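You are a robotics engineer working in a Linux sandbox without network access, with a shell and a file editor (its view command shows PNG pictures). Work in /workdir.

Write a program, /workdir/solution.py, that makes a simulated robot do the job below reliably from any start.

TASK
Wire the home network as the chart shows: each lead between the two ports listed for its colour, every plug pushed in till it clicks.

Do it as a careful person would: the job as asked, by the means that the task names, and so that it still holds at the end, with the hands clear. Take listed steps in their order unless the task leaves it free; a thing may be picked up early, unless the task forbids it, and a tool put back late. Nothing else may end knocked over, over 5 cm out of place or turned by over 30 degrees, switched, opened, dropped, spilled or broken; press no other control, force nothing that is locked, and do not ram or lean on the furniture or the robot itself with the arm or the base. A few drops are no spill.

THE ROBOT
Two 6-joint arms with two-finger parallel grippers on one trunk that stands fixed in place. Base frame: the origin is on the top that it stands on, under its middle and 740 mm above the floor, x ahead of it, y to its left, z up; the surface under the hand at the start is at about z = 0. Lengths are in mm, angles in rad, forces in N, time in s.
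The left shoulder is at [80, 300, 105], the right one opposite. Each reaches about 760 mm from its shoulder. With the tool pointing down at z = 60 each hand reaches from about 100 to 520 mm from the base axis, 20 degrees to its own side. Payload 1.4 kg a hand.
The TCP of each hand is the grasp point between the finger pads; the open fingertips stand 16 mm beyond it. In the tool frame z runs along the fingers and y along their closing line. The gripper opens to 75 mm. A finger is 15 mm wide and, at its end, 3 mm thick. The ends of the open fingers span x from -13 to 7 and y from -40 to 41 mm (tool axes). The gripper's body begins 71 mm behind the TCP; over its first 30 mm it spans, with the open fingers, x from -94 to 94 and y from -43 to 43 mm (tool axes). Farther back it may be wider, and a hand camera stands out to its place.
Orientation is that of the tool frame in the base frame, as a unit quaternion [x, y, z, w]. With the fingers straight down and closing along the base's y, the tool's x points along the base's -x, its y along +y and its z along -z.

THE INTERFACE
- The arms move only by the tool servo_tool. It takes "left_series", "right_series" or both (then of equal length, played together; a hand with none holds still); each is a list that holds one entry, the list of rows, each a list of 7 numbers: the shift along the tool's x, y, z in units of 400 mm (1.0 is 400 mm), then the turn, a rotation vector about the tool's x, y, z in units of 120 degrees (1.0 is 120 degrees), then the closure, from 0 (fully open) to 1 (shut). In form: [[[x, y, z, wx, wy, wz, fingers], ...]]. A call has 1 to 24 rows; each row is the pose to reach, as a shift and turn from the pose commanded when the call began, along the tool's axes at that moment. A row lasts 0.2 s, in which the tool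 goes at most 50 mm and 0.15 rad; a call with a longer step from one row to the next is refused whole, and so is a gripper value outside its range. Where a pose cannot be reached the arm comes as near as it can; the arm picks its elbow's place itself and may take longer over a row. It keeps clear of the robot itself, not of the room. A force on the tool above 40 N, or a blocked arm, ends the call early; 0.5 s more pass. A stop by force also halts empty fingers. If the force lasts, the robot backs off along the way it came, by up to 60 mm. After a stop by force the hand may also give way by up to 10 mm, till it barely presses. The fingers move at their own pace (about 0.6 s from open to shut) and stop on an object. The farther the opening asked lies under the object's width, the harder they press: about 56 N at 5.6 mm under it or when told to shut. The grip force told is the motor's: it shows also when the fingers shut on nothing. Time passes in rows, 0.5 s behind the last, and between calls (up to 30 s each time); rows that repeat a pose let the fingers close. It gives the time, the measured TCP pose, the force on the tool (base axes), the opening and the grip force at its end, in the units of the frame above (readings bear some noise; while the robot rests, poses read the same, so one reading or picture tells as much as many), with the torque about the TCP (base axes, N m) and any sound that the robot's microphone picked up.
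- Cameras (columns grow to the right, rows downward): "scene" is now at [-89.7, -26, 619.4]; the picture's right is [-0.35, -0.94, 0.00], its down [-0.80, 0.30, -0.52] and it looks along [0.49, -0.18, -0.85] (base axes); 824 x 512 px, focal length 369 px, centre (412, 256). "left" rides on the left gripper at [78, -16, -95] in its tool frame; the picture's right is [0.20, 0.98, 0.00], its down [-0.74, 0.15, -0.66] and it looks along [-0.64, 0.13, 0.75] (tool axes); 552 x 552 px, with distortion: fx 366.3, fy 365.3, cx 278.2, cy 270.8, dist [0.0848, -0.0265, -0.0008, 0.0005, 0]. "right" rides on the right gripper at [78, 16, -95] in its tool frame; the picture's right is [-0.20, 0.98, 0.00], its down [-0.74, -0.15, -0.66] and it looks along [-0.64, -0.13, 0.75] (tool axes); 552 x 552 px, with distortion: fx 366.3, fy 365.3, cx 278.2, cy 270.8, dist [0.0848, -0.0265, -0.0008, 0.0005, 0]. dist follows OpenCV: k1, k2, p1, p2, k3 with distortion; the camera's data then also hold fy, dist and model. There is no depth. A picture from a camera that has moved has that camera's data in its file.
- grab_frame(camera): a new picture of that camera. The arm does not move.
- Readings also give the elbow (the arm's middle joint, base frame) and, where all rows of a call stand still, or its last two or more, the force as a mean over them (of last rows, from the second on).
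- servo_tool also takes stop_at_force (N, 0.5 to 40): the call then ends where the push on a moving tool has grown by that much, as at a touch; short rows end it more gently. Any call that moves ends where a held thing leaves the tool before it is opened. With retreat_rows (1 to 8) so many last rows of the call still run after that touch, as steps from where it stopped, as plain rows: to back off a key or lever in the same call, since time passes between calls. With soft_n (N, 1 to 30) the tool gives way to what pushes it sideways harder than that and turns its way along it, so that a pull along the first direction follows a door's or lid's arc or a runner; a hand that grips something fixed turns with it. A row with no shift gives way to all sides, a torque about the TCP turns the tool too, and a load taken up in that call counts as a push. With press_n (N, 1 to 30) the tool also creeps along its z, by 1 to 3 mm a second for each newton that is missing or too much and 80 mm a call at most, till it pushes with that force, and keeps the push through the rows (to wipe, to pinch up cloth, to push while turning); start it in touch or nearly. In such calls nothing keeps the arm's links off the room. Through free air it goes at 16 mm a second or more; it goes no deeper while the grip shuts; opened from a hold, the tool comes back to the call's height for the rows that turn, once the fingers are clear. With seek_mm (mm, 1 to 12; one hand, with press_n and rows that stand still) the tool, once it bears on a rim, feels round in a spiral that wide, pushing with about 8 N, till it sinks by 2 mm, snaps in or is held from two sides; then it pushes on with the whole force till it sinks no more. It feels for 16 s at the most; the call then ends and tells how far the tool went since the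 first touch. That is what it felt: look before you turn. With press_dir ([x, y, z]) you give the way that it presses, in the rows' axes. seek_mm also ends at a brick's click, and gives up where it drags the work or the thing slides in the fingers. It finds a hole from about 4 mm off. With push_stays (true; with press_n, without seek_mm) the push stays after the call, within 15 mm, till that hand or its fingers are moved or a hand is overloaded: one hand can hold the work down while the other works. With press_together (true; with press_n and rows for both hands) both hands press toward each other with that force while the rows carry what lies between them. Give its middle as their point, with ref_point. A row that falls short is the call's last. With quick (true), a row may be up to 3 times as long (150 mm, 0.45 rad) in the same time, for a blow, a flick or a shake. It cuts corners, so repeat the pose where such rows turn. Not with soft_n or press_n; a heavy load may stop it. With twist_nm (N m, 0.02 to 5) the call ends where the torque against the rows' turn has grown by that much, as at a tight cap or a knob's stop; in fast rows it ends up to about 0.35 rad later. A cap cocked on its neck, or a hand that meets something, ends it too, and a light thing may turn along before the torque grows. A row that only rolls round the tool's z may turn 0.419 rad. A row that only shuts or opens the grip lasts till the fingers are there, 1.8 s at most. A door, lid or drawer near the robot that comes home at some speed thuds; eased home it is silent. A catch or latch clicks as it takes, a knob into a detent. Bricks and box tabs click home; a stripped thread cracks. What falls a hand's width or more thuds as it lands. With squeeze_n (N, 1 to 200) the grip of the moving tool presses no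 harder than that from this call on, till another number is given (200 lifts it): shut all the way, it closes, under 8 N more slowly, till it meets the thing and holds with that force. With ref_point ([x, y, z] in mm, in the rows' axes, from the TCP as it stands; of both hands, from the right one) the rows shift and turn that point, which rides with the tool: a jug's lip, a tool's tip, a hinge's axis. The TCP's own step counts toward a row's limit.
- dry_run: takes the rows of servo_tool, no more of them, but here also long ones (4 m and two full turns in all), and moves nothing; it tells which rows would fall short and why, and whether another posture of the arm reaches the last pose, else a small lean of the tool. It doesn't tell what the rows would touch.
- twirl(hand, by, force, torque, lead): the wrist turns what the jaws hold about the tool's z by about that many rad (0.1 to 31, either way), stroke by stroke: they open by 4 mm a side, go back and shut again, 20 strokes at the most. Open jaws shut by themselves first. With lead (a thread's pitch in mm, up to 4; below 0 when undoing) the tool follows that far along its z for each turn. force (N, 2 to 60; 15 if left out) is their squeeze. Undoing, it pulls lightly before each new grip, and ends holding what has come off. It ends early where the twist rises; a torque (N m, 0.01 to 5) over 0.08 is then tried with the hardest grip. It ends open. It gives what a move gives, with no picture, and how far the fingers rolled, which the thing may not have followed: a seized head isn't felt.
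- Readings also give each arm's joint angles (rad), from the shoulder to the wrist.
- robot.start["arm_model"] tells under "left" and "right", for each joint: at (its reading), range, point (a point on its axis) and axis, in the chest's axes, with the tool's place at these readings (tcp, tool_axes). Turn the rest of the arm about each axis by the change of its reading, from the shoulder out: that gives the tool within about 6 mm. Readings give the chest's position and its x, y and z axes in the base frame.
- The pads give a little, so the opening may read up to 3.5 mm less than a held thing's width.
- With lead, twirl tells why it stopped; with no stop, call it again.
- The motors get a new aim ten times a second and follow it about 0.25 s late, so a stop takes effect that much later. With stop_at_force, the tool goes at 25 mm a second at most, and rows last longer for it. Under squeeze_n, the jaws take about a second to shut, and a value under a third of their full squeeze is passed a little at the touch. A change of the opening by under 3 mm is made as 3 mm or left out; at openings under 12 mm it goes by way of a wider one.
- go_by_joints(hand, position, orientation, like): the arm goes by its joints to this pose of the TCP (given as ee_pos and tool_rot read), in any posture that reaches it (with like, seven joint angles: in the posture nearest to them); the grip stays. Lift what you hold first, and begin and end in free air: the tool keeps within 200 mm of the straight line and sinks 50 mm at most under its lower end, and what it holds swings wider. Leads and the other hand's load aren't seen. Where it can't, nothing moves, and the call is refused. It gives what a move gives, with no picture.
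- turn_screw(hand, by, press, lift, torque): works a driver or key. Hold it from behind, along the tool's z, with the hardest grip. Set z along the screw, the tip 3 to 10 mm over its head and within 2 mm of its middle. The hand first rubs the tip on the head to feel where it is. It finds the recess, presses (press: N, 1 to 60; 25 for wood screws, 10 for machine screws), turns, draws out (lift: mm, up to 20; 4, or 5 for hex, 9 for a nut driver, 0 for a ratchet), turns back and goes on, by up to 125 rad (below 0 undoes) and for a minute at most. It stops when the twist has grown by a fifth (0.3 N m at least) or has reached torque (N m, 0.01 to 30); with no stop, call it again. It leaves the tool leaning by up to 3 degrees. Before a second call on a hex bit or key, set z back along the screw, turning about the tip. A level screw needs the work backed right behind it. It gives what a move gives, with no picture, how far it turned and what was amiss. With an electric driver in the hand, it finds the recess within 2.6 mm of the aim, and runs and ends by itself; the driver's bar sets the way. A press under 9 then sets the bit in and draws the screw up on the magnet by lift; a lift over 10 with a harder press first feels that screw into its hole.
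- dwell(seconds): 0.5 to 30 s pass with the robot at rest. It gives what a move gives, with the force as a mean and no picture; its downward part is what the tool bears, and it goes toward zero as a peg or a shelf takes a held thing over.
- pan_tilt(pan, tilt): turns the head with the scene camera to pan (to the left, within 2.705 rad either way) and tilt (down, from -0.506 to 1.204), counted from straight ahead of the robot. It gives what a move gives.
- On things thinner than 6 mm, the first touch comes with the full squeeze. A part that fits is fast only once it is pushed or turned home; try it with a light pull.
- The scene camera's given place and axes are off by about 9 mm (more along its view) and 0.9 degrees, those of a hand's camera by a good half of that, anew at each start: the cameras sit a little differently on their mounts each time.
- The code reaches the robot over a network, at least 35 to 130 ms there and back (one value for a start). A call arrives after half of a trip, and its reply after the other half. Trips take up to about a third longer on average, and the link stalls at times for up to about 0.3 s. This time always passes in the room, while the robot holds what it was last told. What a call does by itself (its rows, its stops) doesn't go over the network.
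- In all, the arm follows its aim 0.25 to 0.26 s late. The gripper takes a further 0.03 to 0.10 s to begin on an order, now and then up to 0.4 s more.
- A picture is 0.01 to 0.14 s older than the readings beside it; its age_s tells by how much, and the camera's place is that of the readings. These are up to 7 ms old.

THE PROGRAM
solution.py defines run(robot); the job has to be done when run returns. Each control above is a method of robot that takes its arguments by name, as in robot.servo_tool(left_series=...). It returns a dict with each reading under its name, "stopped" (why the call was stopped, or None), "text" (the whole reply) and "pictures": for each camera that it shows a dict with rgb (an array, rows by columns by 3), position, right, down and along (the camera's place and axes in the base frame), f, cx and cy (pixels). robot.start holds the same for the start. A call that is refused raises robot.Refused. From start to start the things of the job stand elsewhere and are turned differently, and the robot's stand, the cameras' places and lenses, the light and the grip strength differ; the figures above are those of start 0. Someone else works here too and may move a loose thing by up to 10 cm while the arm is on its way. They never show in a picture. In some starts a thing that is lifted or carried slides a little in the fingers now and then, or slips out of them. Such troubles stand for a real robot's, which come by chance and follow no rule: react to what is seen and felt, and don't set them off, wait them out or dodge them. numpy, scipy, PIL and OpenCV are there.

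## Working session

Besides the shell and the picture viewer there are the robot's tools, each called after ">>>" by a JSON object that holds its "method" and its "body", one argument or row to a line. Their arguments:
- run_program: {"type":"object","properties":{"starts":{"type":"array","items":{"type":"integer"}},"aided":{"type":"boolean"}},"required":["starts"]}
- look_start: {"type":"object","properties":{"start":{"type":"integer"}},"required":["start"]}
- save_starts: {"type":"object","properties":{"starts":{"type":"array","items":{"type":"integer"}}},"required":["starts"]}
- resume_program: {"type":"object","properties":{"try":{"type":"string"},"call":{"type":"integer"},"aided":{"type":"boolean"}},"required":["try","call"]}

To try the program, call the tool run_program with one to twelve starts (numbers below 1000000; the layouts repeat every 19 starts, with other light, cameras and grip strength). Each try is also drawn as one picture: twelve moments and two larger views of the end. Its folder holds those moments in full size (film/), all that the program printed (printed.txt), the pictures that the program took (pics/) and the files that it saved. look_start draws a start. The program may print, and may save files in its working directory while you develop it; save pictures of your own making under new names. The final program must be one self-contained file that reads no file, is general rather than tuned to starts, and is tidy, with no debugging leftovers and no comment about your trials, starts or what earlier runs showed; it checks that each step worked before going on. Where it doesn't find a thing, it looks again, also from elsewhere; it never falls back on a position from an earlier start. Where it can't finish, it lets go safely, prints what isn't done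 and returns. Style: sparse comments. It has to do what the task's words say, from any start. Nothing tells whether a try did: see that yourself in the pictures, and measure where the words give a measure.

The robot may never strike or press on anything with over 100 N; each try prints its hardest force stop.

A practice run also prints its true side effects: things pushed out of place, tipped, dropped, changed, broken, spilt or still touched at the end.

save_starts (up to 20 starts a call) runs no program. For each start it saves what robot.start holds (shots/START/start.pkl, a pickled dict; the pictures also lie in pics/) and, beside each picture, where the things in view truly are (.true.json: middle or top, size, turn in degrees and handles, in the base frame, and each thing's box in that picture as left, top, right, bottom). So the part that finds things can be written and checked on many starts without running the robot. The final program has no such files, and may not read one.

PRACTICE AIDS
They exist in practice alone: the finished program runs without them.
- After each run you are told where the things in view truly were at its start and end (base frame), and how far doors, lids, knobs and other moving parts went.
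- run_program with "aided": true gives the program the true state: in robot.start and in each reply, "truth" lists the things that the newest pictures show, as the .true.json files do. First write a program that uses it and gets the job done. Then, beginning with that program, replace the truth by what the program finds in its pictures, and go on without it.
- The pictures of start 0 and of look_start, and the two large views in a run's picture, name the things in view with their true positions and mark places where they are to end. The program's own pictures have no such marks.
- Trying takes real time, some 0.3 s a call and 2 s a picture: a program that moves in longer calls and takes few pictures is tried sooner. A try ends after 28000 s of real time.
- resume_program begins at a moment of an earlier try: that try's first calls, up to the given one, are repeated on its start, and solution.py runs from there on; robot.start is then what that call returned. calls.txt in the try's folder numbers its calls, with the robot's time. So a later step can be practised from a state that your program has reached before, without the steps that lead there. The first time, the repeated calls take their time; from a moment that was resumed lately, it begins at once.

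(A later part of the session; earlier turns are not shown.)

```bash
cd /workdir; cat src/g_hand.py
```

```text
# ---------------------------------------------------------------- what a hand does with a plug

TILT = 30 * DEG
CRUISE = 78.0
CORD = 5.5
ASKANCE = 55 * DEG
# Holds, each the fingers' tilt and the hand's turn against the plug. The firm ones can push it home.
FIRM = [(TILT, a * DEG) for a in (0, 22, -22)]
LIGHT = [(8 * DEG, a * DEG) for a in (0, 25, -25, 180)]
# Places for the pads, each how far ahead of the body's rear, how far off the table, and how poor a choice it is.
AT_REAR = [(d, 0, 0.1 * abs(d)) for d in (0, -2, 2, 4, 6)]
ANYWHERE = (AT_REAR + [(d, 0, 1.0) for d in (9, 12, 15)] + [(d, 5, 2.8 + 0.03 * d) for d in (0, 4, 8, 12)]
            + [(d, 0, 3.0) for d in (-26, -31, -36, -41)])
UPRIGHT, ON_SIDE, INVERTED = range(3)


class Cramped(Mishap):
    """The plug cannot be taken as it lies."""


class Unseated(Mishap):
    """The plug did not go home."""


def raised(T, z):
    return shift(0, 0, max(z - T[2, 3], 0)) @ T


def level(plug):
    return shift(*plug[:3, 3]) @ turn(heading(plug))


def lying(colour, x, y, yaw=0.0):
    return shift(x, y, shape_of(colour).rest) @ turn(yaw)


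def grasp_pose(colour, plug, hold=FIRM[0], along=0.0, aside=0.0):
    """The tool with its pads so far ahead of the rear of the plug's body, and down to its underside."""
    shape = shape_of(colour)
    pads = shift(*carry(plug, (shape.back + 7.5 + along, 0, 0))) @ turn(heading(plug) + hold[1])
    tilt = hold[0] + np.clip(plug[2, 0], -0.35, 0.07)
    return pads @ hand_pose((-5, aside, -shape.rest), 0, tilt) @ shift(-5, 0, -16)


class Surroundings:
    """What lies round a plug, on a half-millimetre grid.

    The cords of plugged leads are off the table near the row. Dark tells whether the black lead may be near.
    """

    def __init__(self, view, colour, plug, plugged, dark):
        self.shape = shape = shape_of(colour)
        xs, ys = np.arange(-100, 20, 0.5), np.arange(-40, 40.1, 0.5)
        x, y = np.meshgrid(xs, ys, indexing="ij")
        points = grid_on(level(plug), xs, ys, 3 - shape.rest)
        half = np.where(x > shape.back, shape.body[1] / 2, np.where(x > -shape.length, 4.2, CORD / 2))
        foreign = [other for other in HUES if other != colour]
        self.covered = clutter(view, grid_on(plug, xs[80:200], ys[76:85], 4), foreign).sum() > 40

        hidden = view.hidden.copy()
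        for box in (shape.nose_box, shape.body_box):
            view.hide(carry(inv(view.T) @ plug, corners(box + [[-0.5], [0.5]])))
        same, bright, white, black = (clutter(view, points, colours) for colours in ([colour], HUES, ["white"], ["black"]))
        rise = ramp(points[..., :1], -140, -50) * (0, 0, 24)
        hung = {other for port, other in plugged.items() if abs(PORTS[port] - plug[1, 3]) < 80} - {colour, "black"}
        hanging = np.any([clutter(view, points + k * rise, [other]) for k in (0.5, 0.75, 1) for other in hung]
                         + [points[..., 0] > -3], 0) & (rise[..., 2] > 4)
        view.hidden = hidden

        def thick(mask, radius):
            return cv2.morphologyEx(np.uint8(mask), cv2.MORPH_OPEN, disc(radius)) > 0

        own = (np.abs(y) < half) & (x < 0)
        # What is dark right beside a lead is its shadow.
        black &= dark & (cv2.dilate(np.uint8(bright | white | own), disc(11)) == 0)
        self.own = own | thick(same & bright & (np.abs(y) < half + 2 + 6 * ramp(-x, 40, 70)), 1)
        near = cv2.dilate(np.uint8(self.own), disc(2)) > 0
        self.high = (thick(bright & ~near | black, 8) | thick(white | hanging, 2)) & ~near
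        self.low = thick(bright | black, 2) & ~near | self.high

    def fingers(self, hold, places):
        """The best of these places, then the fingers' offset to the left, their opening and the room that they have."""
        span, across = np.meshgrid(np.arange(-11, 5.5) if hold in FIRM else np.arange(-7, 7.5), np.arange(-28, 28.1, 0.5))
        offsets, options = across[:, 0], []
        for along, above, cost in places:
            others = self.high if above else self.low
            room = 0.5 * cv2.distanceTransform(np.uint8(~(self.own | others)), cv2.DIST_L2, 3)
            spots = carry(shift(self.shape.back + 7.5 + along) @ turn(hold[1]), np.dstack([span, across, 0 * span]))
            spots = 2 * (spots[..., 1::-1] + (40, 100))
            # The jaws must not sweep anything else in.
            met = offsets[sample(np.float32(others), spots).max(1) > 0.5]
            beyond = (offsets >= met[met >= 0].min(initial=99)) | (offsets <= met[met <= 0].max(initial=-99))
            free = np.minimum(sample(room, spots).min(1) - 1.7, np.where(beyond, -2, 5.5))
            merit = free - 0.12 * np.abs(np.abs(offsets) - (9 if along > -10 else 5))
            left, right = (np.where(side * offsets > 0, merit, -np.inf).argmax() for side in (1, -1))
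            least = min(free[left], free[right])
            options.append((min(merit[left], merit[right]) - cost - 4 * (least < 0.3), along, above,
                            (offsets[left] + offsets[right]) / 2, offsets[left] - offsets[right] - 3.2, least))
        return max(options)[1:]


class Hand(Arm):
    gripped, covered = 0.0, False

    def go(self, *targets, **how):
        """A move through free air."""
        self.move(*targets, **how)
        self.check()
        if np.abs((self.aim - self.q) / LAG).max() > 5:
            self.regain()

    def check(self):
        if self.held is not None and self.width < max(self.gripped - 1.5, 0.7):
            self.gripped = self.width
            if self.width < 0.7:
                self.held = None
            self.regain()
            raise Mishap("the plug slipped")
        if self.stopped:
            self.regain()
            raise Mishap("the arm was stopped")

    def travel(self, target, height=CRUISE, **how):
        self.go(raised(self.tool(), height), raised(target, height), target, **how)

    def within_reach(self, x, y, z, yaw=0.0, tilt=14 * DEG):
        """The nearest pose to this one that the arm can take."""
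        x = min(x, -45)
        for dx, dy in sorted(np.mgrid[-80:81:20, -100:101:20].reshape(2, -1).T.tolist(), key=np.linalg.norm):
            tool = hand_pose((x + dx, y + dy, z), yaw, tilt)
            if x + dx <= -45 and self.reaches(tool):
                return tool
        raise Mishap("out of reach")

    def takes(self, colour, plug, hold=FIRM[0], along=0.0):
        grasp = grasp_pose(colour, plug, hold, along)
        return self.reaches(grasp) and self.reaches(shift(0, 0, 55) @ grasp)

    def withdraw(self):
        """Goes to its own side, out of the other hand's way."""
        home = hand_pose((*carry(self.base, (300, 345 if self.side == "left" else -345, 0))[:2], 150), 0, 12 * DEG)
        if np.linalg.norm((self.tool() - home)[:3, 3]) > 30:
            try:
                self.go(raised(self.tool(), CRUISE), home, pace=40, rest=0)
            except Mishap:
                self.play([self.joints(T, self.chain.at)[0] for T in (raised(self.tool(), 150), home)])
                self.check()

    def calibrate(self, poses):
        """Finds the camera's place on the hand and the arm's errors. Gives the pictures."""
        shots = []
        for x, y, z, yaw, tilt in poses:
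            self.go(self.within_reach(x, y, z, yaw * DEG, tilt * DEG), pace=40, rest=3)
            shots.append((self.picture(), self.q))
        brightest = View(self.robot.start["pictures"][self.side])
        brightest.rgb = np.max([brightest.rgb] + [view.rgb for view, _ in shots], 0)
        self.mount = fit_mount(brightest, self.width, self.told_mount)[0]
        for k, (view, self.q) in enumerate(shots):
            hide_fingers(view, self.mount, self.width)
            start, guess = None, self.tool() @ self.mount
            if k < 2:
                at = shift(*guess[:3, 3])
                start = find_row(view, [at @ turn(a * DEG, 0, b * DEG) @ shift(dx) @ inv(at) @ guess
                                        for a in (-4, 0, 4) for b in (-3, 0, 3) for dx in (-15, 0, 15)], (40, 30), 6)[0]
            view.placed = self.sight(view, True, start)
            balance(view)
        return [view for view, _ in shots]

    def close_look(self, learn=True, both=False):
        view = self.look(learn)
        hide_fingers(view, self.mount, self.width, both)
        view.tool = view.T @ inv(self.mount)
        return view

    def hover(self, colour, plug, hold):
        """Looks at a plug from just above it. Gives the picture and the plug's pose."""
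        self.travel(shift(0, 0, 32) @ grasp_pose(colour, plug, hold), settle=True)
        view = self.close_look(both=True)
        plug, good = fit_lying(view, colour, plug)
        if good.sum() < max(16, 0.4 * len(good)):
            raise Mishap("the plug is not there")
        return view, plug

    def flank(self, colour, plug, side):
        """Looks at the left or right of a plug that lies on its side. Positive if its latch is there."""
        self.opening = 60
        view, plug = self.hover(colour, plug, (TILT, -side * ASKANCE))
        plug = plug @ turn(0, 0, -side * 90 * DEG)
        return latch_aside(view, fit_plug(view, colour, plug, plug, (2, 2, 2, 0.1, 0.04, 0.06), FINE, 4)[0])

    def descend(self, grasp, careful):
        """Lowers the open fingers. False if they come to rest on something."""
        if careful or abs((inv(grasp) @ self.tool())[1, 3]) > 3:
            self.go(shift(0, 0, 22) @ grasp, pace=8, settle=True)
        self.move(shift(0, 0, 18) @ grasp, shift(0, 0, -0.5) @ grasp, pace=6)
        return self.tool()[2, 3] < grasp[2, 3] + 5.5

    def shut(self):
        self.grip(0, 5)
        self.gripped = self.width

    def pick(self, colour, plug, hold, dark, places=AT_REAR):
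        """Takes hold of a plug. Tells which way up it lies."""
        shape = shape_of(colour)
        self.opening = 32
        view, plug = self.hover(colour, plug, hold)
        around = Surroundings(view, colour, plug, self.plugged, dark)
        along, above, aside, opening, room = around.fingers(hold, places)
        if room < 0.5 and places is AT_REAR:
            raise Cramped("no room for the fingers")
        self.opening, self.covered = opening if room > -1 else opening + 3, around.covered
        plug = self.tool() @ inv(view.tool) @ plug
        for dodge in np.array([0, 1.8, -1.8]) * np.copysign(1, aside):
            grasp = shift(0, 0, above * shape.rest / 6) @ grasp_pose(colour, plug, hold, along, aside - dodge)
            if self.descend(grasp, room < 3.5 or dodge):
                break
        guess, on_body, latch = inv(self.tool()) @ plug, along > -10, 0.0
        if on_body:
            view = self.close_look(learn=False, both=True)
            guess = view.tool @ guess
            plug = fit_plug(view, colour, guess, guess, (2, 2, 2, 0.03, 0.02, 0.04), (6,) + FINE, 10)[0]
            guess, latch = inv(view.tool) @ plug, latch_up(view, plug)
        self.shut()
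        if not (shape.body[2] - 2.5 < self.width < shape.body[1] + 0.3 if on_body else 1 < self.width < 8.5):
            self.let_go(self.width + 10)
            raise Mishap("the grip missed")
        # The jaws centre the plug and square it to themselves.
        pivot = shift(shape.back + 7.5 + along)
        guess = guess @ pivot
        axis, across = unit(guess[:3, 0] * (1, 0, 1)), np.array([0, np.sign(guess[1, 1]), 0])
        guess = pose(np.array([axis, across, np.cross(axis, across)]).T, guess[:3, 3] * (1, 0, 1))
        self.held, self.colour = guess @ inv(pivot), colour
        if on_body:
            view = self.close_look(learn=False)
            self.refit(view)
            latch += latch_up(view, view.tool @ self.held)
        return ON_SIDE if self.width < shape.body[1] - 2 else INVERTED if latch < 2 and shape is NETWORK else UPRIGHT

    def holding(self, plug):
        """The tool's pose for the held plug to be here."""
        return plug @ inv(self.held)

    def bring(self, *places, pace=22):
        """Lifts the held plug, from under a cord if need be, and carries it through those of these poses that are in reach."""
        here = self.tool() @ self.held
        drawn = self.holding(shift(*(-40 * level(here)[:2, 0]), 1) @ here)
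        if self.covered and self.reaches(drawn):
            self.go(drawn, raised(drawn, CRUISE), pace=12, rest=0)
        else:
            self.go(shift(0, 0, 30) @ self.tool(), pace=12, rest=0)
        tools = [self.holding(plug) for plug in places]
        self.go(*[tool for tool in tools[:-1] if self.reaches(tool)], tools[-1], pace=pace, rest=0)

    def let_go(self, opening):
        self.held = None
        self.grip(opening)
        self.move(raised(shift(0, 0, 25) @ self.tool(), CRUISE), pace=15, rest=0)
        if self.stopped:
            self.regain()

    def lay(self, plug):
        # The hand's body clears the table only up to a certain tilt.
        plug = plug @ turn(0, max(np.arccos(np.clip(-self.holding(plug)[2, 2], -1, 1)) - 35 * DEG, 0))
        self.go(self.holding(shift(0, 0, 14) @ plug), self.holding(plug), pace=10)
        self.let_go(self.width + 10)

    def roll_route(self, colour, plug, side, landings):
        """Poses that turn a plug about a quarter over to that side, above the first of these places that allows it."""
        held = inv(grasp_pose(colour, plug, LIGHT[0])) @ plug
        body = corners(np.array([[-94, -43, -101], [94, 43, -71]]))
        trials = np.mgrid[:len(landings), -60:61:15, 66:85:6].reshape(3, -1).T
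        for k, yaw, roll in trials[np.argsort(trials[:, 0] + np.abs(trials[:, 1] - heading(plug) / DEG) - 3 * trials[:, 2])]:
            flat = shift(*middle_of(landings[k])[:2]) @ turn(yaw * DEG) @ shift(22)
            end = flat @ turn(0, 0, -side * roll * DEG)
            low = carry(end @ inv(held), body)
            if low[:, 0].max() > (-50 if self.plugged else -20) or not TABLE[2] < carry(end @ inv(held), (0, 0, -250))[1] < TABLE[3]:
                continue
            end = shift(0, 0, max(16 - low[:, 2].min(), 30)) @ end
            route = [raised(flat @ shift(0, -40 * side), 75), raised(shift(*-20 * side * flat[:3, 1]) @ end, 100), end]
            if all(self.reaches(T @ inv(held), 0.25) for T in route[::-1]):
                return route
        return None

    def roll(self, route):
        self.bring(*route, pace=16)
        self.go(self.holding(route[-1]))
        self.held = None
        self.grip(40, 4)
        back = self.tool() @ shift(0, 0, -25)
        self.go(back, shift(0, 0, 40) @ back, pace=10, rest=0)
        self.go(self.within_reach(*carry(route[-1], (-40, 0, 0))[:2], 120), pace=25, rest=0)

    def refit(self, view):
        """Finds the plug between the fingers anew, also where it has slid. Gives the share of its edges that fit."""
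        guess = view.tool @ self.held
        plug, _, good = fit_plug(view, self.colour, guess, guess, (0.6, 0.3, 0.6, 0.01, 0.02, 0.012), FINE)
        share = good.sum() / max(len(good), 1)
        if share < 0.55:
            slid, _, better = fit_plug(view, self.colour, guess, guess, (3, 0.3, 3, 0.01, 0.1, 0.012), (6,) + FINE, 16)
            if better.sum() > max(1.25 * good.sum(), 0.55 * len(better)):
                plug, share = slid, better.mean()
        self.held = inv(view.tool) @ plug
        return share

    def offset(self, port):
        """Where the held plug's nose is seen to be, from the port's mouth."""
        return (inv(seat(port, 0)) @ self.close_look(learn=False).tool @ self.held)[:3, 3]

    def rock(self, port, force, depth, cycles=3, thrust=0.0):
        """Pushes the held plug on, rocking it from side to side. Thrust along the fingers adds to what the wrist can give."""
        tool = self.holding(seat(port, depth))
        q = self.joints(tool)[0]
        push, twisting = self.bearing(q, np.eye(6)[0]), self.bearing(q, 1100 * np.eye(6)[5])
        push *= min(force, ((0.45 - np.abs(twisting)) / np.abs(push)).min())
        T, J = self.chain.forward(q + self.error[6:12])
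        push += thrust * T[:3, 2] @ J[:3] / STIFFNESS
        return self.play([q - SAG + push + way * twisting for way in (1, 1, -1, -1) * cycles + (0,)])

    def ease(self, port, depth):
        q = self.joints(self.holding(seat(port, depth)))[0]
        self.play([q - SAG + self.bearing(q, 2 * np.eye(6)[0]) + SHAKE * a for a in (1.5, -1.2, 0.9, 0)])

    def enter(self, port):
        """Sets the held plug's nose into the port."""
        self.go(self.holding(shift(0, 0, 25) @ seat(port, -18)), self.holding(seat(port, -10)), pace=15)
        share = self.refit(self.close_look())
        if share < 0.35 or abs(np.arccos(-self.holding(np.eye(4))[2, 2]) - TILT) > 15 * DEG:
            raise Mishap("the plug has shifted between the fingers")
        lean, last = np.zeros(2), np.full(2, np.inf)
        for dither in [(0, 0), (0, 0), (0, 1.5), (0, -1.5), (1.5, 0), (-1.5, 0), (0, 3), (0, -3)]:
            back, ahead = (self.holding(seat(port, depth) @ shift(0, *lean + dither)) for depth in (-7, 3.5))
            aims, q = self.path((back, 4), (ahead, 2.5))
            self.play(aims + [aims[-1] + self.bearing(q, np.array([f, 0, 0, 0, 0, 0])) for f in (0, 1.5, 3.5, 3.5)])
            self.check()
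            seen = self.offset(port)
            depth, miss = seen[0], seen[1:]
            if np.linalg.norm(miss) > 9:
                break
            if depth > 1.2 or np.linalg.norm(miss) < 1.5 or np.linalg.norm(miss - last) < 0.4:
                self.rock(port, 12, 5, 2)
                deeper = self.offset(port)[0]
                if self.clicked or deeper > max(depth + 1.5, 2) or deeper > 4:
                    return
            lean, last = np.clip(lean - 0.8 * (miss - dither), -5, 5), miss
        raise Unseated("the plug missed its port")

    def press(self, port, forces):
        """Pushes the plug on till it clicks."""
        home = shape_of(self.colour).nose[0]
        for force, thrust in forces:
            if self.clicked or not self.rock(port, force, home - 2, 3, thrust):
                break
        self.ease(port, home if self.clicked else home - 4)

    def push_home(self, port, colour, tilt):
        """Takes a half-seated plug with the hand low behind it, which gives a harder push, and presses it on."""
        shape = shape_of(colour)
        plug = seat(port, shape.nose[0] - 4)
        grasp = grasp_pose(colour, plug, (tilt, 0.0), -1)
        self.held = None
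        self.grip(shape.body[1] + 10)
        self.go(shift(0, 0, 16) @ grasp, pace=10, settle=True)
        self.look()
        self.go(grasp, pace=5)
        self.shut()
        self.held, self.colour = inv(self.close_look(learn=False).tool) @ plug, colour
        self.check()
        self.press(port, [(24, 3), (30, 7), (30, 11), (30, 0)])

    def finish(self, port, colour):
        for tilt in (44, 48):
            if not self.clicked:
                self.push_home(port, colour, tilt * DEG)
        if not self.clicked:
            raise Unseated("no click")
        self.plugged[port] = colour
        self.let_go(self.width + 11)

    def plug_in(self, port):
        self.clicked = False
        self.enter(port)
        self.press(port, [(18, 4), (24, 7), (24, 11)])
        self.finish(port, self.colour)

    def put_down(self):
        """Lays down what the hand holds, well back from the row. Gives that place."""
        here = self.tool() @ self.held
        target = lying(self.colour, min(here[0, 3], -60), here[1, 3], heading(here))
        with suppress(Mishap):
            if here[0, 3] > -30 and here[2, 3] > 15:
                self.go(self.holding(shift(-30 - here[0, 3]) @ here), pace=6)
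            self.lay(target)
        if self.held is not None:
            self.let_go(self.width + 10)
        return target
```

```bash
cd /workdir; cat src/h_task.py
```

```text
# ---------------------------------------------------------------- the job

LEFT, RIGHT = 0, 1
# The leads in their order, each with the end that goes first and how many of its ends are in after that step.
STEPS = [("purple", LEFT, 2), ("pink", LEFT, 2), ("teal", LEFT, 1), ("black", RIGHT, 2), ("teal", LEFT, 2),
         ("blue", RIGHT, 2), ("orange", RIGHT, 2), ("yellow", RIGHT, 2), ("red", LEFT, 2), ("green", RIGHT, 2)]
FIRST_LOOKS = {
    "left": [(-110, 250, 90, 0, 10), (-150, 140, 110, -10, 0), (-120, 30, 90, 5, 20), (-60, 180, 70, 12, 28)],
    "right": [(-110, -260, 90, 0, 10), (-150, -130, 110, 10, 0), (-150, -400, 110, -5, 0), (-60, -330, 70, -12, 28)],
}
TABLE = (-330, 0, -520, 380)
CARRY = 85.0
SURE = 0.5


def cord_length(colour):
    return 270.0 if colour in ("red", "yellow", "black") else 350.0


def leg_length(colour):
    """From a nose to the bend in the middle of the lead."""
    return cord_length(colour) / 2 + 25


def off_bow(colour, points):
    """How far these points lie outside the bow that the lead makes once it is plugged in."""
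    left, right = (PORTS[port] for port in CHART[colour])
    half = (left - right) / 2
    depth = 37 + cord_length(colour) / 2 - 0.42 * half - 0.0012 * half ** 2
    radius = min(half, depth - 45)
    past = np.stack([-points[..., 0] - depth, np.abs(points[..., 1] - (left + right) / 2) - half], -1) + radius
    return np.linalg.norm(np.maximum(past, 0), axis=-1) + np.minimum(past.max(-1), 0) - radius


class Sighting:
    def __init__(self, score, plug, fresh=False):
        self.score, self.plug, self.fresh = score, plug, fresh
        self.middle = middle_of(plug)


class Job:
    def __init__(self, robot):
        self.robot, self.plugged, self.loose = robot, {}, {colour: [] for colour in CHART}
        self.first = {colour: first for colour, first, _ in STEPS}
        self.staged, self.rolled, self.landed = set(), {}, {}
        self.failures, self.rebuffs, self.searches = (dict.fromkeys(CHART, 0) for _ in range(3))
        robot.pan_tilt(pan=0.0, tilt=0.95)
        view = View(robot.grab_frame(camera="scene")["pictures"]["scene"])
        guesses = [turn(a * DEG) @ shift(-x, -60) @ view.told for a in (-4, -2, 0, 2, 4) for x in range(370, 551, 20)]
        self.head = find_row(view, guesses, (160, 15), 12)[0]
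        rough = self.head @ inv(view.told)
        self.base = shift(rough[0, 3] + rough[2, 3], rough[1, 3]) @ turn(angles(rough)[0])
        self.hands = [Hand(robot, side, self.base, self.plugged) for side in ("left", "right")]
        for hand in self.hands:
            for view in hand.calibrate(FIRST_LOOKS[hand.side]):
                self.note_plugs(view)
            hand.withdraw()

    def open_ports(self, colour):
        return [port for port in CHART[colour] if port not in self.plugged]

    def bows(self):
        return [colour for colour in CHART if not self.open_ports(colour)]

    def likely(self, colour):
        return [seen for seen in self.loose[colour] if seen.score > 0.22][:len(self.open_ports(colour))]

    def use(self, hand):
        for other in self.hands:
            if other is not hand:
                other.withdraw()
        return hand

    def hands_for(self, y):
        return self.hands if y > self.base[1, 3] else self.hands[::-1]

    def pick(self, hand, colour, plug, hold, places=AT_REAR):
        black = [seen.middle[1] for seen in self.likely("black")] + [PORTS[port] for port in CHART["black"]]
        return self.use(hand).pick(colour, plug, hold, plug[1, 3] < max(black) + 80, places)

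    def note_plugs(self, view, sought=None):
        """Brings the places of the loose plugs up to date."""
        x, y, _ = view.T[:3, 3]
        area = (max(x + 15, TABLE[0]), x + 270, max(y - 170, TABLE[2]), min(y + 170, TABLE[3])) if view.on_hand else TABLE
        for colour in CHART:
            if not self.open_ports(colour) or colour == "black" and not view.on_hand:
                continue
            found = [Sighting(score, plug, view.on_hand) for score, plug in find_plugs(view, colour, area, colour == sought)]
            for old in self.loose[colour]:
                spots = carry(old.plug, [(0, 0, 0), (-20, -8, 0), (-20, 8, 0), (-45, 0, 0)])
                same = [new for new in found if np.linalg.norm(new.middle - old.middle) < 12]
                if view.shows(view.project(spots)).all() and not same:
                    old.score *= 0.6 if not view.on_hand else 0.3 if np.hypot(*spots[0, :2] - (x, y)) < 240 else 0.9
                if not same or old.score > same[0].score and (old.fresh or not view.on_hand):
                    found = [new for new in found if new not in same] + [old]
            self.loose[colour] = sorted((seen for seen in found if seen.score > 0.12), key=lambda seen: -seen.score)[:4]

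    def overview(self):
        for hand in self.hands:
            hand.withdraw()
        self.scene = View(self.robot.grab_frame(camera="scene")["pictures"]["scene"])
        self.scene.T = self.head
        balance(self.scene)
        for port, colour in self.plugged.items():
            hide_plug(self.scene, colour, seat(port, shape_of(colour).nose[0]))
        self.note_plugs(self.scene)

    def look_at(self, x, y, z=90, yaw=0.0, sought=None):
        hand = self.use(self.hands_for(y)[0])
        hand.opening = 70
        hand.travel(hand.within_reach(x - 35 * np.cos(yaw), y - 35 * np.sin(yaw), z, yaw), pace=40, rest=3)
        view = hand.look()
        self.note_plugs(view, sought)
        return view

    def places_to_look(self, colour):
        def unsure(z):
            return [(*seen.middle[:2], z) for seen in self.loose[colour] if not (seen.fresh and seen.score > SURE)][:2]

        middles = [seen.middle[:2] for seen in self.likely(colour)]
        if middles:
            yield *np.mean(middles, 0), 90
        yield from unsure(90)
        self.overview()
        yield from [(x - 20, y, z) for x, y, z in unsure(110)]
        near = np.mean(middles, 0)[1] if middles else PORTS[self.open_ports(colour)[0]]
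        yield from sorted([(x, y, 130) for x in (-90, -220) for y in range(-440, 321, 150)],
                          key=lambda place: abs(place[1] - near))[:4 + 4 * self.searches[colour]]
        yield from unsure(80)

    def locate(self, colour):
        """The loose plugs of a lead, freshly seen, from left to right."""
        count = len(self.open_ports(colour))
        for seen in self.loose[colour]:
            seen.score, seen.fresh = min(seen.score, 0.45), False
        for k, place in enumerate(self.places_to_look(colour)):
            yaw = (0, 20, -20)[(k // 3 + self.searches[colour]) % 3] * DEG
            with suppress(Mishap):
                self.look_at(*place, yaw, colour if k or self.searches[colour] else None)
            if sum(seen.fresh and seen.score > SURE for seen in self.loose[colour]) >= count:
                break
        plugs = [seen.plug for seen in self.likely(colour) if seen.fresh]
        self.searches[colour] = 0 if plugs else self.searches[colour] + 1
        if not plugs:
            raise Mishap("no plug in sight")
        across = np.mean([T[:3, 1] for T in plugs], 0) + (0, 0.5, 0)
        return sorted(plugs, key=lambda T: -middle_of(T) @ across)

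    def expect(self, colour, *plugs):
        """Notes where the loose plugs of a lead should now be."""
        self.loose[colour] = [Sighting(0.45, plug) for plug in plugs if plug is not None]

    def spots(self, colour, wanted, mate, ahead=(), beside=0.0):
        """Places to lay a plug, the best first: near the wanted one, and clear of other leads and their bows."""
        x, y = np.meshgrid(np.arange(-340, 30, 2.0), np.arange(-560, 421, 2.0), indexing="ij")
        grid = np.dstack([x, y, 0 * x + 3])
        taken = np.float32(clutter(self.scene, grid, [c for c in HUES if c != colour]) | (x > -6))
        if mate is not None and not beside:
            along, aside, _ = np.moveaxis(carry(inv(level(mate)), grid), -1, 0)
            taken += 2 * (np.hypot(along + 22, aside) < 16) + (np.abs(along + 80) < 45) * (np.abs(aside) < 5)
        for other in CHART:
            if other != colour:
                for seen in self.likely(other):
                    taken += 2 * (np.linalg.norm(grid - seen.middle, axis=-1) < 16)
                if other in ahead or other in self.bows():
                    gap = off_bow(other, grid)
                    taken += 5 * (gap < 14) + 0.1 * ramp(gap, 55, 14)
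        around = np.moveaxis(np.mgrid[-80:81:2, -80:81:2, 0:1][..., 0], 0, -1) @ turn(heading(wanted))[:3, :3]
        footprint = (np.abs(around[..., 0] + 22) < 25) & (np.abs(around[..., 1] - beside / 2) < 16 + abs(beside) / 2)
        cost = cv2.filter2D(taken, -1, np.float32(footprint)) * 2 + np.hypot(0.5 * (x - wanted[0, 3]), y - wanted[1, 3])
        for port in set(CHART[colour]) & set(self.plugged):
            cost += 20 * np.maximum(np.hypot(x - 12, y - PORTS[port]) - (cord_length(colour) - 50), 0)
        cost[(x < -270) | (x > -20) | (y < -490) | (y > 340) | (x % 4 != 0) | (y % 8 != 0)] = np.inf
        return [lying(colour, x.flat[k], y.flat[k], heading(wanted)) for k in np.argsort(cost, axis=None)[:900]]

    def move_plug(self, colour, plug, mate, wanted, ahead=(), port=None, beside=0.0):
        """Lays a plug somewhere else. With beside, its mate is to follow and lie so far to its left."""
        self.overview()
        holds = LIGHT + FIRM if self.failures[colour] % 3 == 2 else FIRM + LIGHT
        ways = [(hand, hold) for hold in holds for hand in self.hands_for(plug[1, 3]) if hand.takes(colour, plug, hold)]
        takers = [hand for hand in self.hands if port is None or hand.reaches(grasp_pose(colour, seat(port, 13)))]
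        for target in self.spots(colour, wanted, mate, ahead, beside) if ways else []:
            if not any(hand.takes(colour, target, along=-8) for hand in takers):
                continue
            for hand, hold in ways:
                if hand.takes(colour, target, (hold[0], np.pi * (hold[1] == np.pi))):
                    self.pick(hand, colour, plug, hold, ANYWHERE)
                    self.expect(colour, target, target @ shift(0, beside) if beside else mate)
                    route = [raised(level(plug), CARRY)]
                    if beside:
                        route += [raised(shift(*plug[:3, 3]), CARRY + 20)] + [shift(-d, 0, 60) @ target for d in (20, 35)]
                    hand.bring(*route, shift(0, 0, 55) @ target)
                    hand.lay(target)
                    return
        raise Mishap("no place to lay the plug")

    def in_the_way(self, colour, other):
        return [seen.plug for seen in self.likely(colour) if off_bow(other, seen.middle) < 14]

    def clear(self, step):
        """Moves the plugs of later leads out from where this lead will lie."""
        colour = STEPS[step][0]
        later = [name for name, _, ends in STEPS[step:] if ends == 2]
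        tries = dict.fromkeys(CHART, 0)
        self.overview()
        while True:
            waiting = [other for other in CHART if other != colour and tries[other] < 4 and self.in_the_way(other, colour)]
            if not waiting:
                return
            other = min(waiting, key=tries.get)
            tries[other] += 1
            with self.attempt(other):
                plugs = self.locate(other)
                blocking = [T for T in plugs if any(T is block for block in self.in_the_way(other, colour))]
                if blocking:
                    # The plug on the side that the noses point to moves away from its mate.
                    plug = blocking[(tries[other] + (heading(blocking[0]) > 0)) % len(blocking)]
                    ahead = later[:(later + [other]).index(other)]
                    self.park(other, plug, next((T for T in plugs if T is not plug), None), ahead)
                    self.locate(other)

    def park(self, colour, plug, mate, ahead):
        if mate is None:
            return self.move_plug(colour, plug, mate, plug, ahead)
        side = np.sign(middle_of(mate)[1] - middle_of(plug)[1])
        if any(off_bow(other, middle_of(mate)) < 14 for other in ahead):
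            return self.move_plug(colour, plug, mate, shift(*plug[:3, 3]), ahead, beside=40 * side)
        self.move_plug(colour, plug, mate, shift(*mate[:3, 3]) @ shift(0, -44 * side), ahead)

    @contextmanager
    def attempt(self, colour):
        """Where a step fails, the hands put down what they hold."""
        try:
            yield
        except Mishap as mishap:
            self.failures[colour] += 1
            self.rebuffs[colour] += isinstance(mishap, Unseated)
            for hand in self.hands:
                if hand.held is not None:
                    with suppress(Mishap):
                        self.loose[hand.colour].append(Sighting(0.45, hand.put_down()))

    def landing(self, colour, port, mate):
        """Where the mate comes to lie as the other plug goes to this port, and whether that is safe."""
        side, leg = 1 - 2 * (port == CHART[colour][LEFT]), leg_length(colour)
        bend = np.array([13 - leg, PORTS[port] + 20 * side, mate[2, 3]])
        way = middle_of(mate) - bend
        far = np.linalg.norm(way) + 22
        plug = shift(*bend) @ turn(np.arctan2(way[1], way[0])) @ shift(np.clip(far, leg, leg + 60))
        gap = min((off_bow(other, middle_of(plug)) for other in self.bows()), default=np.inf)
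        return plug, gap > 10 + 2 * max(leg - 30 - far, 0) and side * way[1] > 40

    def latch_side(self, colour, plug):
        """Of a plug on its side: positive if its latch points to the left."""
        left = 0.0
        for side in (1, -1):
            hand = next((hand for hand in self.hands_for(plug[1, 3] + 150 * side)
                         if hand.takes(colour, plug, (TILT, -side * ASKANCE))), None)
            if hand:
                left += side * self.use(hand).flank(colour, plug, side)
        return left

    def turn_over(self, colour, plug, mate, lie):
        """Rolls a plug that is not upright a quarter turn. From its back it goes over its mate, like a page."""
        toward = (-70 - plug[1, 3]) if mate is None else (inv(level(plug)) @ mate)[1, 3]
        side, wanted = np.sign(toward), level(plug)
        if lie == ON_SIDE:
            lean = 0.5 * self.rolled.get(colour, 0) + 0.05 * side
            side = np.sign(lean - (self.latch_side(colour, plug) if shape_of(colour) is NETWORK else 0))
        elif mate is not None and abs(toward) < 70:
            wanted = wanted @ shift(0, toward + 50 * side)
        self.overview()
        landings = self.spots(colour, shift(min(-70 - wanted[0, 3], 0)) @ wanted, mate)[::7]
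        for hand in self.hands_for(plug[1, 3] + 100 * side):
            hold = next((hold for hold in LIGHT[:3] if hand.takes(colour, plug, hold)), None)
            route = hold and hand.roll_route(colour, plug, side, landings)
            if route:
                self.pick(hand, colour, plug, hold)
                self.rolled[colour], self.landed[colour], self.rebuffs[colour] = side, middle_of(route[-1]), 0
                self.expect(colour, lying(colour, *route[-1][:2, 3], heading(route[-1])), mate)
                return hand.roll(route)
        raise Cramped("no room to roll the plug")

    def plug_end(self, colour, shuffle):
        """Plugs in one end of a lead, or lays a plug so that this can be done."""
        plugs, ports = self.locate(colour), self.open_ports(colour)
        if colour in self.landed:
            landed = self.landed.pop(colour)
            self.first[colour] = int(np.argmin([np.linalg.norm(middle_of(T) - landed) for T in plugs]))
        end = self.first[colour] % len(ports)
        plug, port = plugs[min(end, len(plugs) - 1)], ports[end]
        mate = next((T for T in plugs if T is not plug), None)
        side = 1 if port == CHART[colour][LEFT] else -1
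        landing = None
        if mate is not None:
            landing, safe = self.landing(colour, port, mate)
            if not safe and colour not in self.staged:
                spot = np.array([min(mate[0, 3], -165) - 35, PORTS[port] - side * (leg_length(colour) + 45)])
                way = spot - carry(mate, (-leg_length(colour), 0, 0))[:2]
                self.move_plug(colour, mate, plug, lying(colour, *spot, np.arctan2(way[1], way[0])))
                self.staged.add(colour)
                return
        ways = [(hand, hold) for hold in FIRM for hand in self.hands_for((plug[1, 3] + 2 * PORTS[port]) / 3)
                if hand.takes(colour, plug, hold) and hand.reaches(grasp_pose(colour, seat(port, 15)))]
        if ways and not shuffle:
            hand, hold = ways[0]
            with suppress(Cramped):
                lie = self.pick(hand, colour, plug, hold)
                # A USB plug shows which way up it is only by not going in.
                if lie != UPRIGHT or shape_of(colour) is USB and self.rebuffs[colour] > 1:
                    hand.let_go(hand.width + 10)
                    return self.turn_over(colour, plug, mate, lie)
                self.rolled.pop(colour, None)
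                self.expect(colour, landing)
                route = [raised(level(plug), CARRY)]
                if mate is not None and abs(mate[1, 3] - plug[1, 3]) < 100:
                    route.append(shift(min(plug[0, 3], -30), plug[1, 3] + np.clip(PORTS[port] - plug[1, 3], -120, 120), CARRY))
                hand.bring(*route, shift(-30, PORTS[port], 72))
                return hand.plug_in(port)
        if len(ports) == 1:
            wanted = lying(colour, -45, PORTS[port] + 15 * side, 35 * DEG * side)
        else:
            wanted = lying(colour, plug[0, 3], plug[1, 3] + 25 * side)
        self.move_plug(colour, plug, mate, wanted, port=port)

    def inspect(self, colours):
        """Looks at the ports of these leads. Notes which are empty, and pushes home a plug that is only part way in."""
        view = None
        for port, colour in sorted(((port, colour) for colour in colours for port in CHART[colour]), key=lambda pair: PORTS[pair[0]]):
            with self.attempt(colour):
                if view is None or abs(view.T[1, 3] - PORTS[port]) > 50:
                    view = self.look_at(0, PORTS[port] + 25, 85)
                short = shortfall(view, colour, port) if view.placed else 0.0
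                if short is None:
                    self.plugged.pop(port, None)
                elif short > 2.5:
                    self.plugged.pop(port, None)
                    self.mend(port, colour)

    def mend(self, port, colour):
        grasp = grasp_pose(colour, seat(port, 8), (44 * DEG, 0.0))
        hand = self.use(max(self.hands_for(PORTS[port]), key=lambda hand: hand.reaches(grasp)))
        hand.opening, hand.clicked = 25, False
        hand.travel(shift(0, 0, 30) @ grasp)
        hand.finish(port, colour)

    def wire(self, colour, ends):
        shuffle = False
        for _ in range(16):
            if 2 - len(self.open_ports(colour)) >= ends:
                return
            before = self.failures[colour]
            with self.attempt(colour):
                self.plug_end(colour, shuffle)
            failed = self.failures[colour] > before
            shuffle = failed and self.failures[colour] % 4 == 2
            if failed:
                self.inspect([colour])
                if self.searches[colour] > 2:
                    return
                if self.failures[colour] % 4 == 0:
                    self.first[colour] = 1 - self.first[colour]
                    self.rolled.pop(colour, None)

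    def run(self):
        for _ in range(3):
            for step, (colour, _, ends) in enumerate(STEPS):
                if ends == 2 and self.open_ports(colour):
                    with self.attempt(colour):
                        self.clear(step)
                self.wire(colour, ends)
            self.inspect(CHART)
            if len(self.bows()) == len(CHART):
                break
        for hand in self.hands:
            with suppress(Mishap):
                hand.withdraw()
        for colour in CHART:
            for port in self.open_ports(colour):
                print(f"Not done: the {colour} lead is not in {port}.")


def run(robot):
    Job(robot).run()
```

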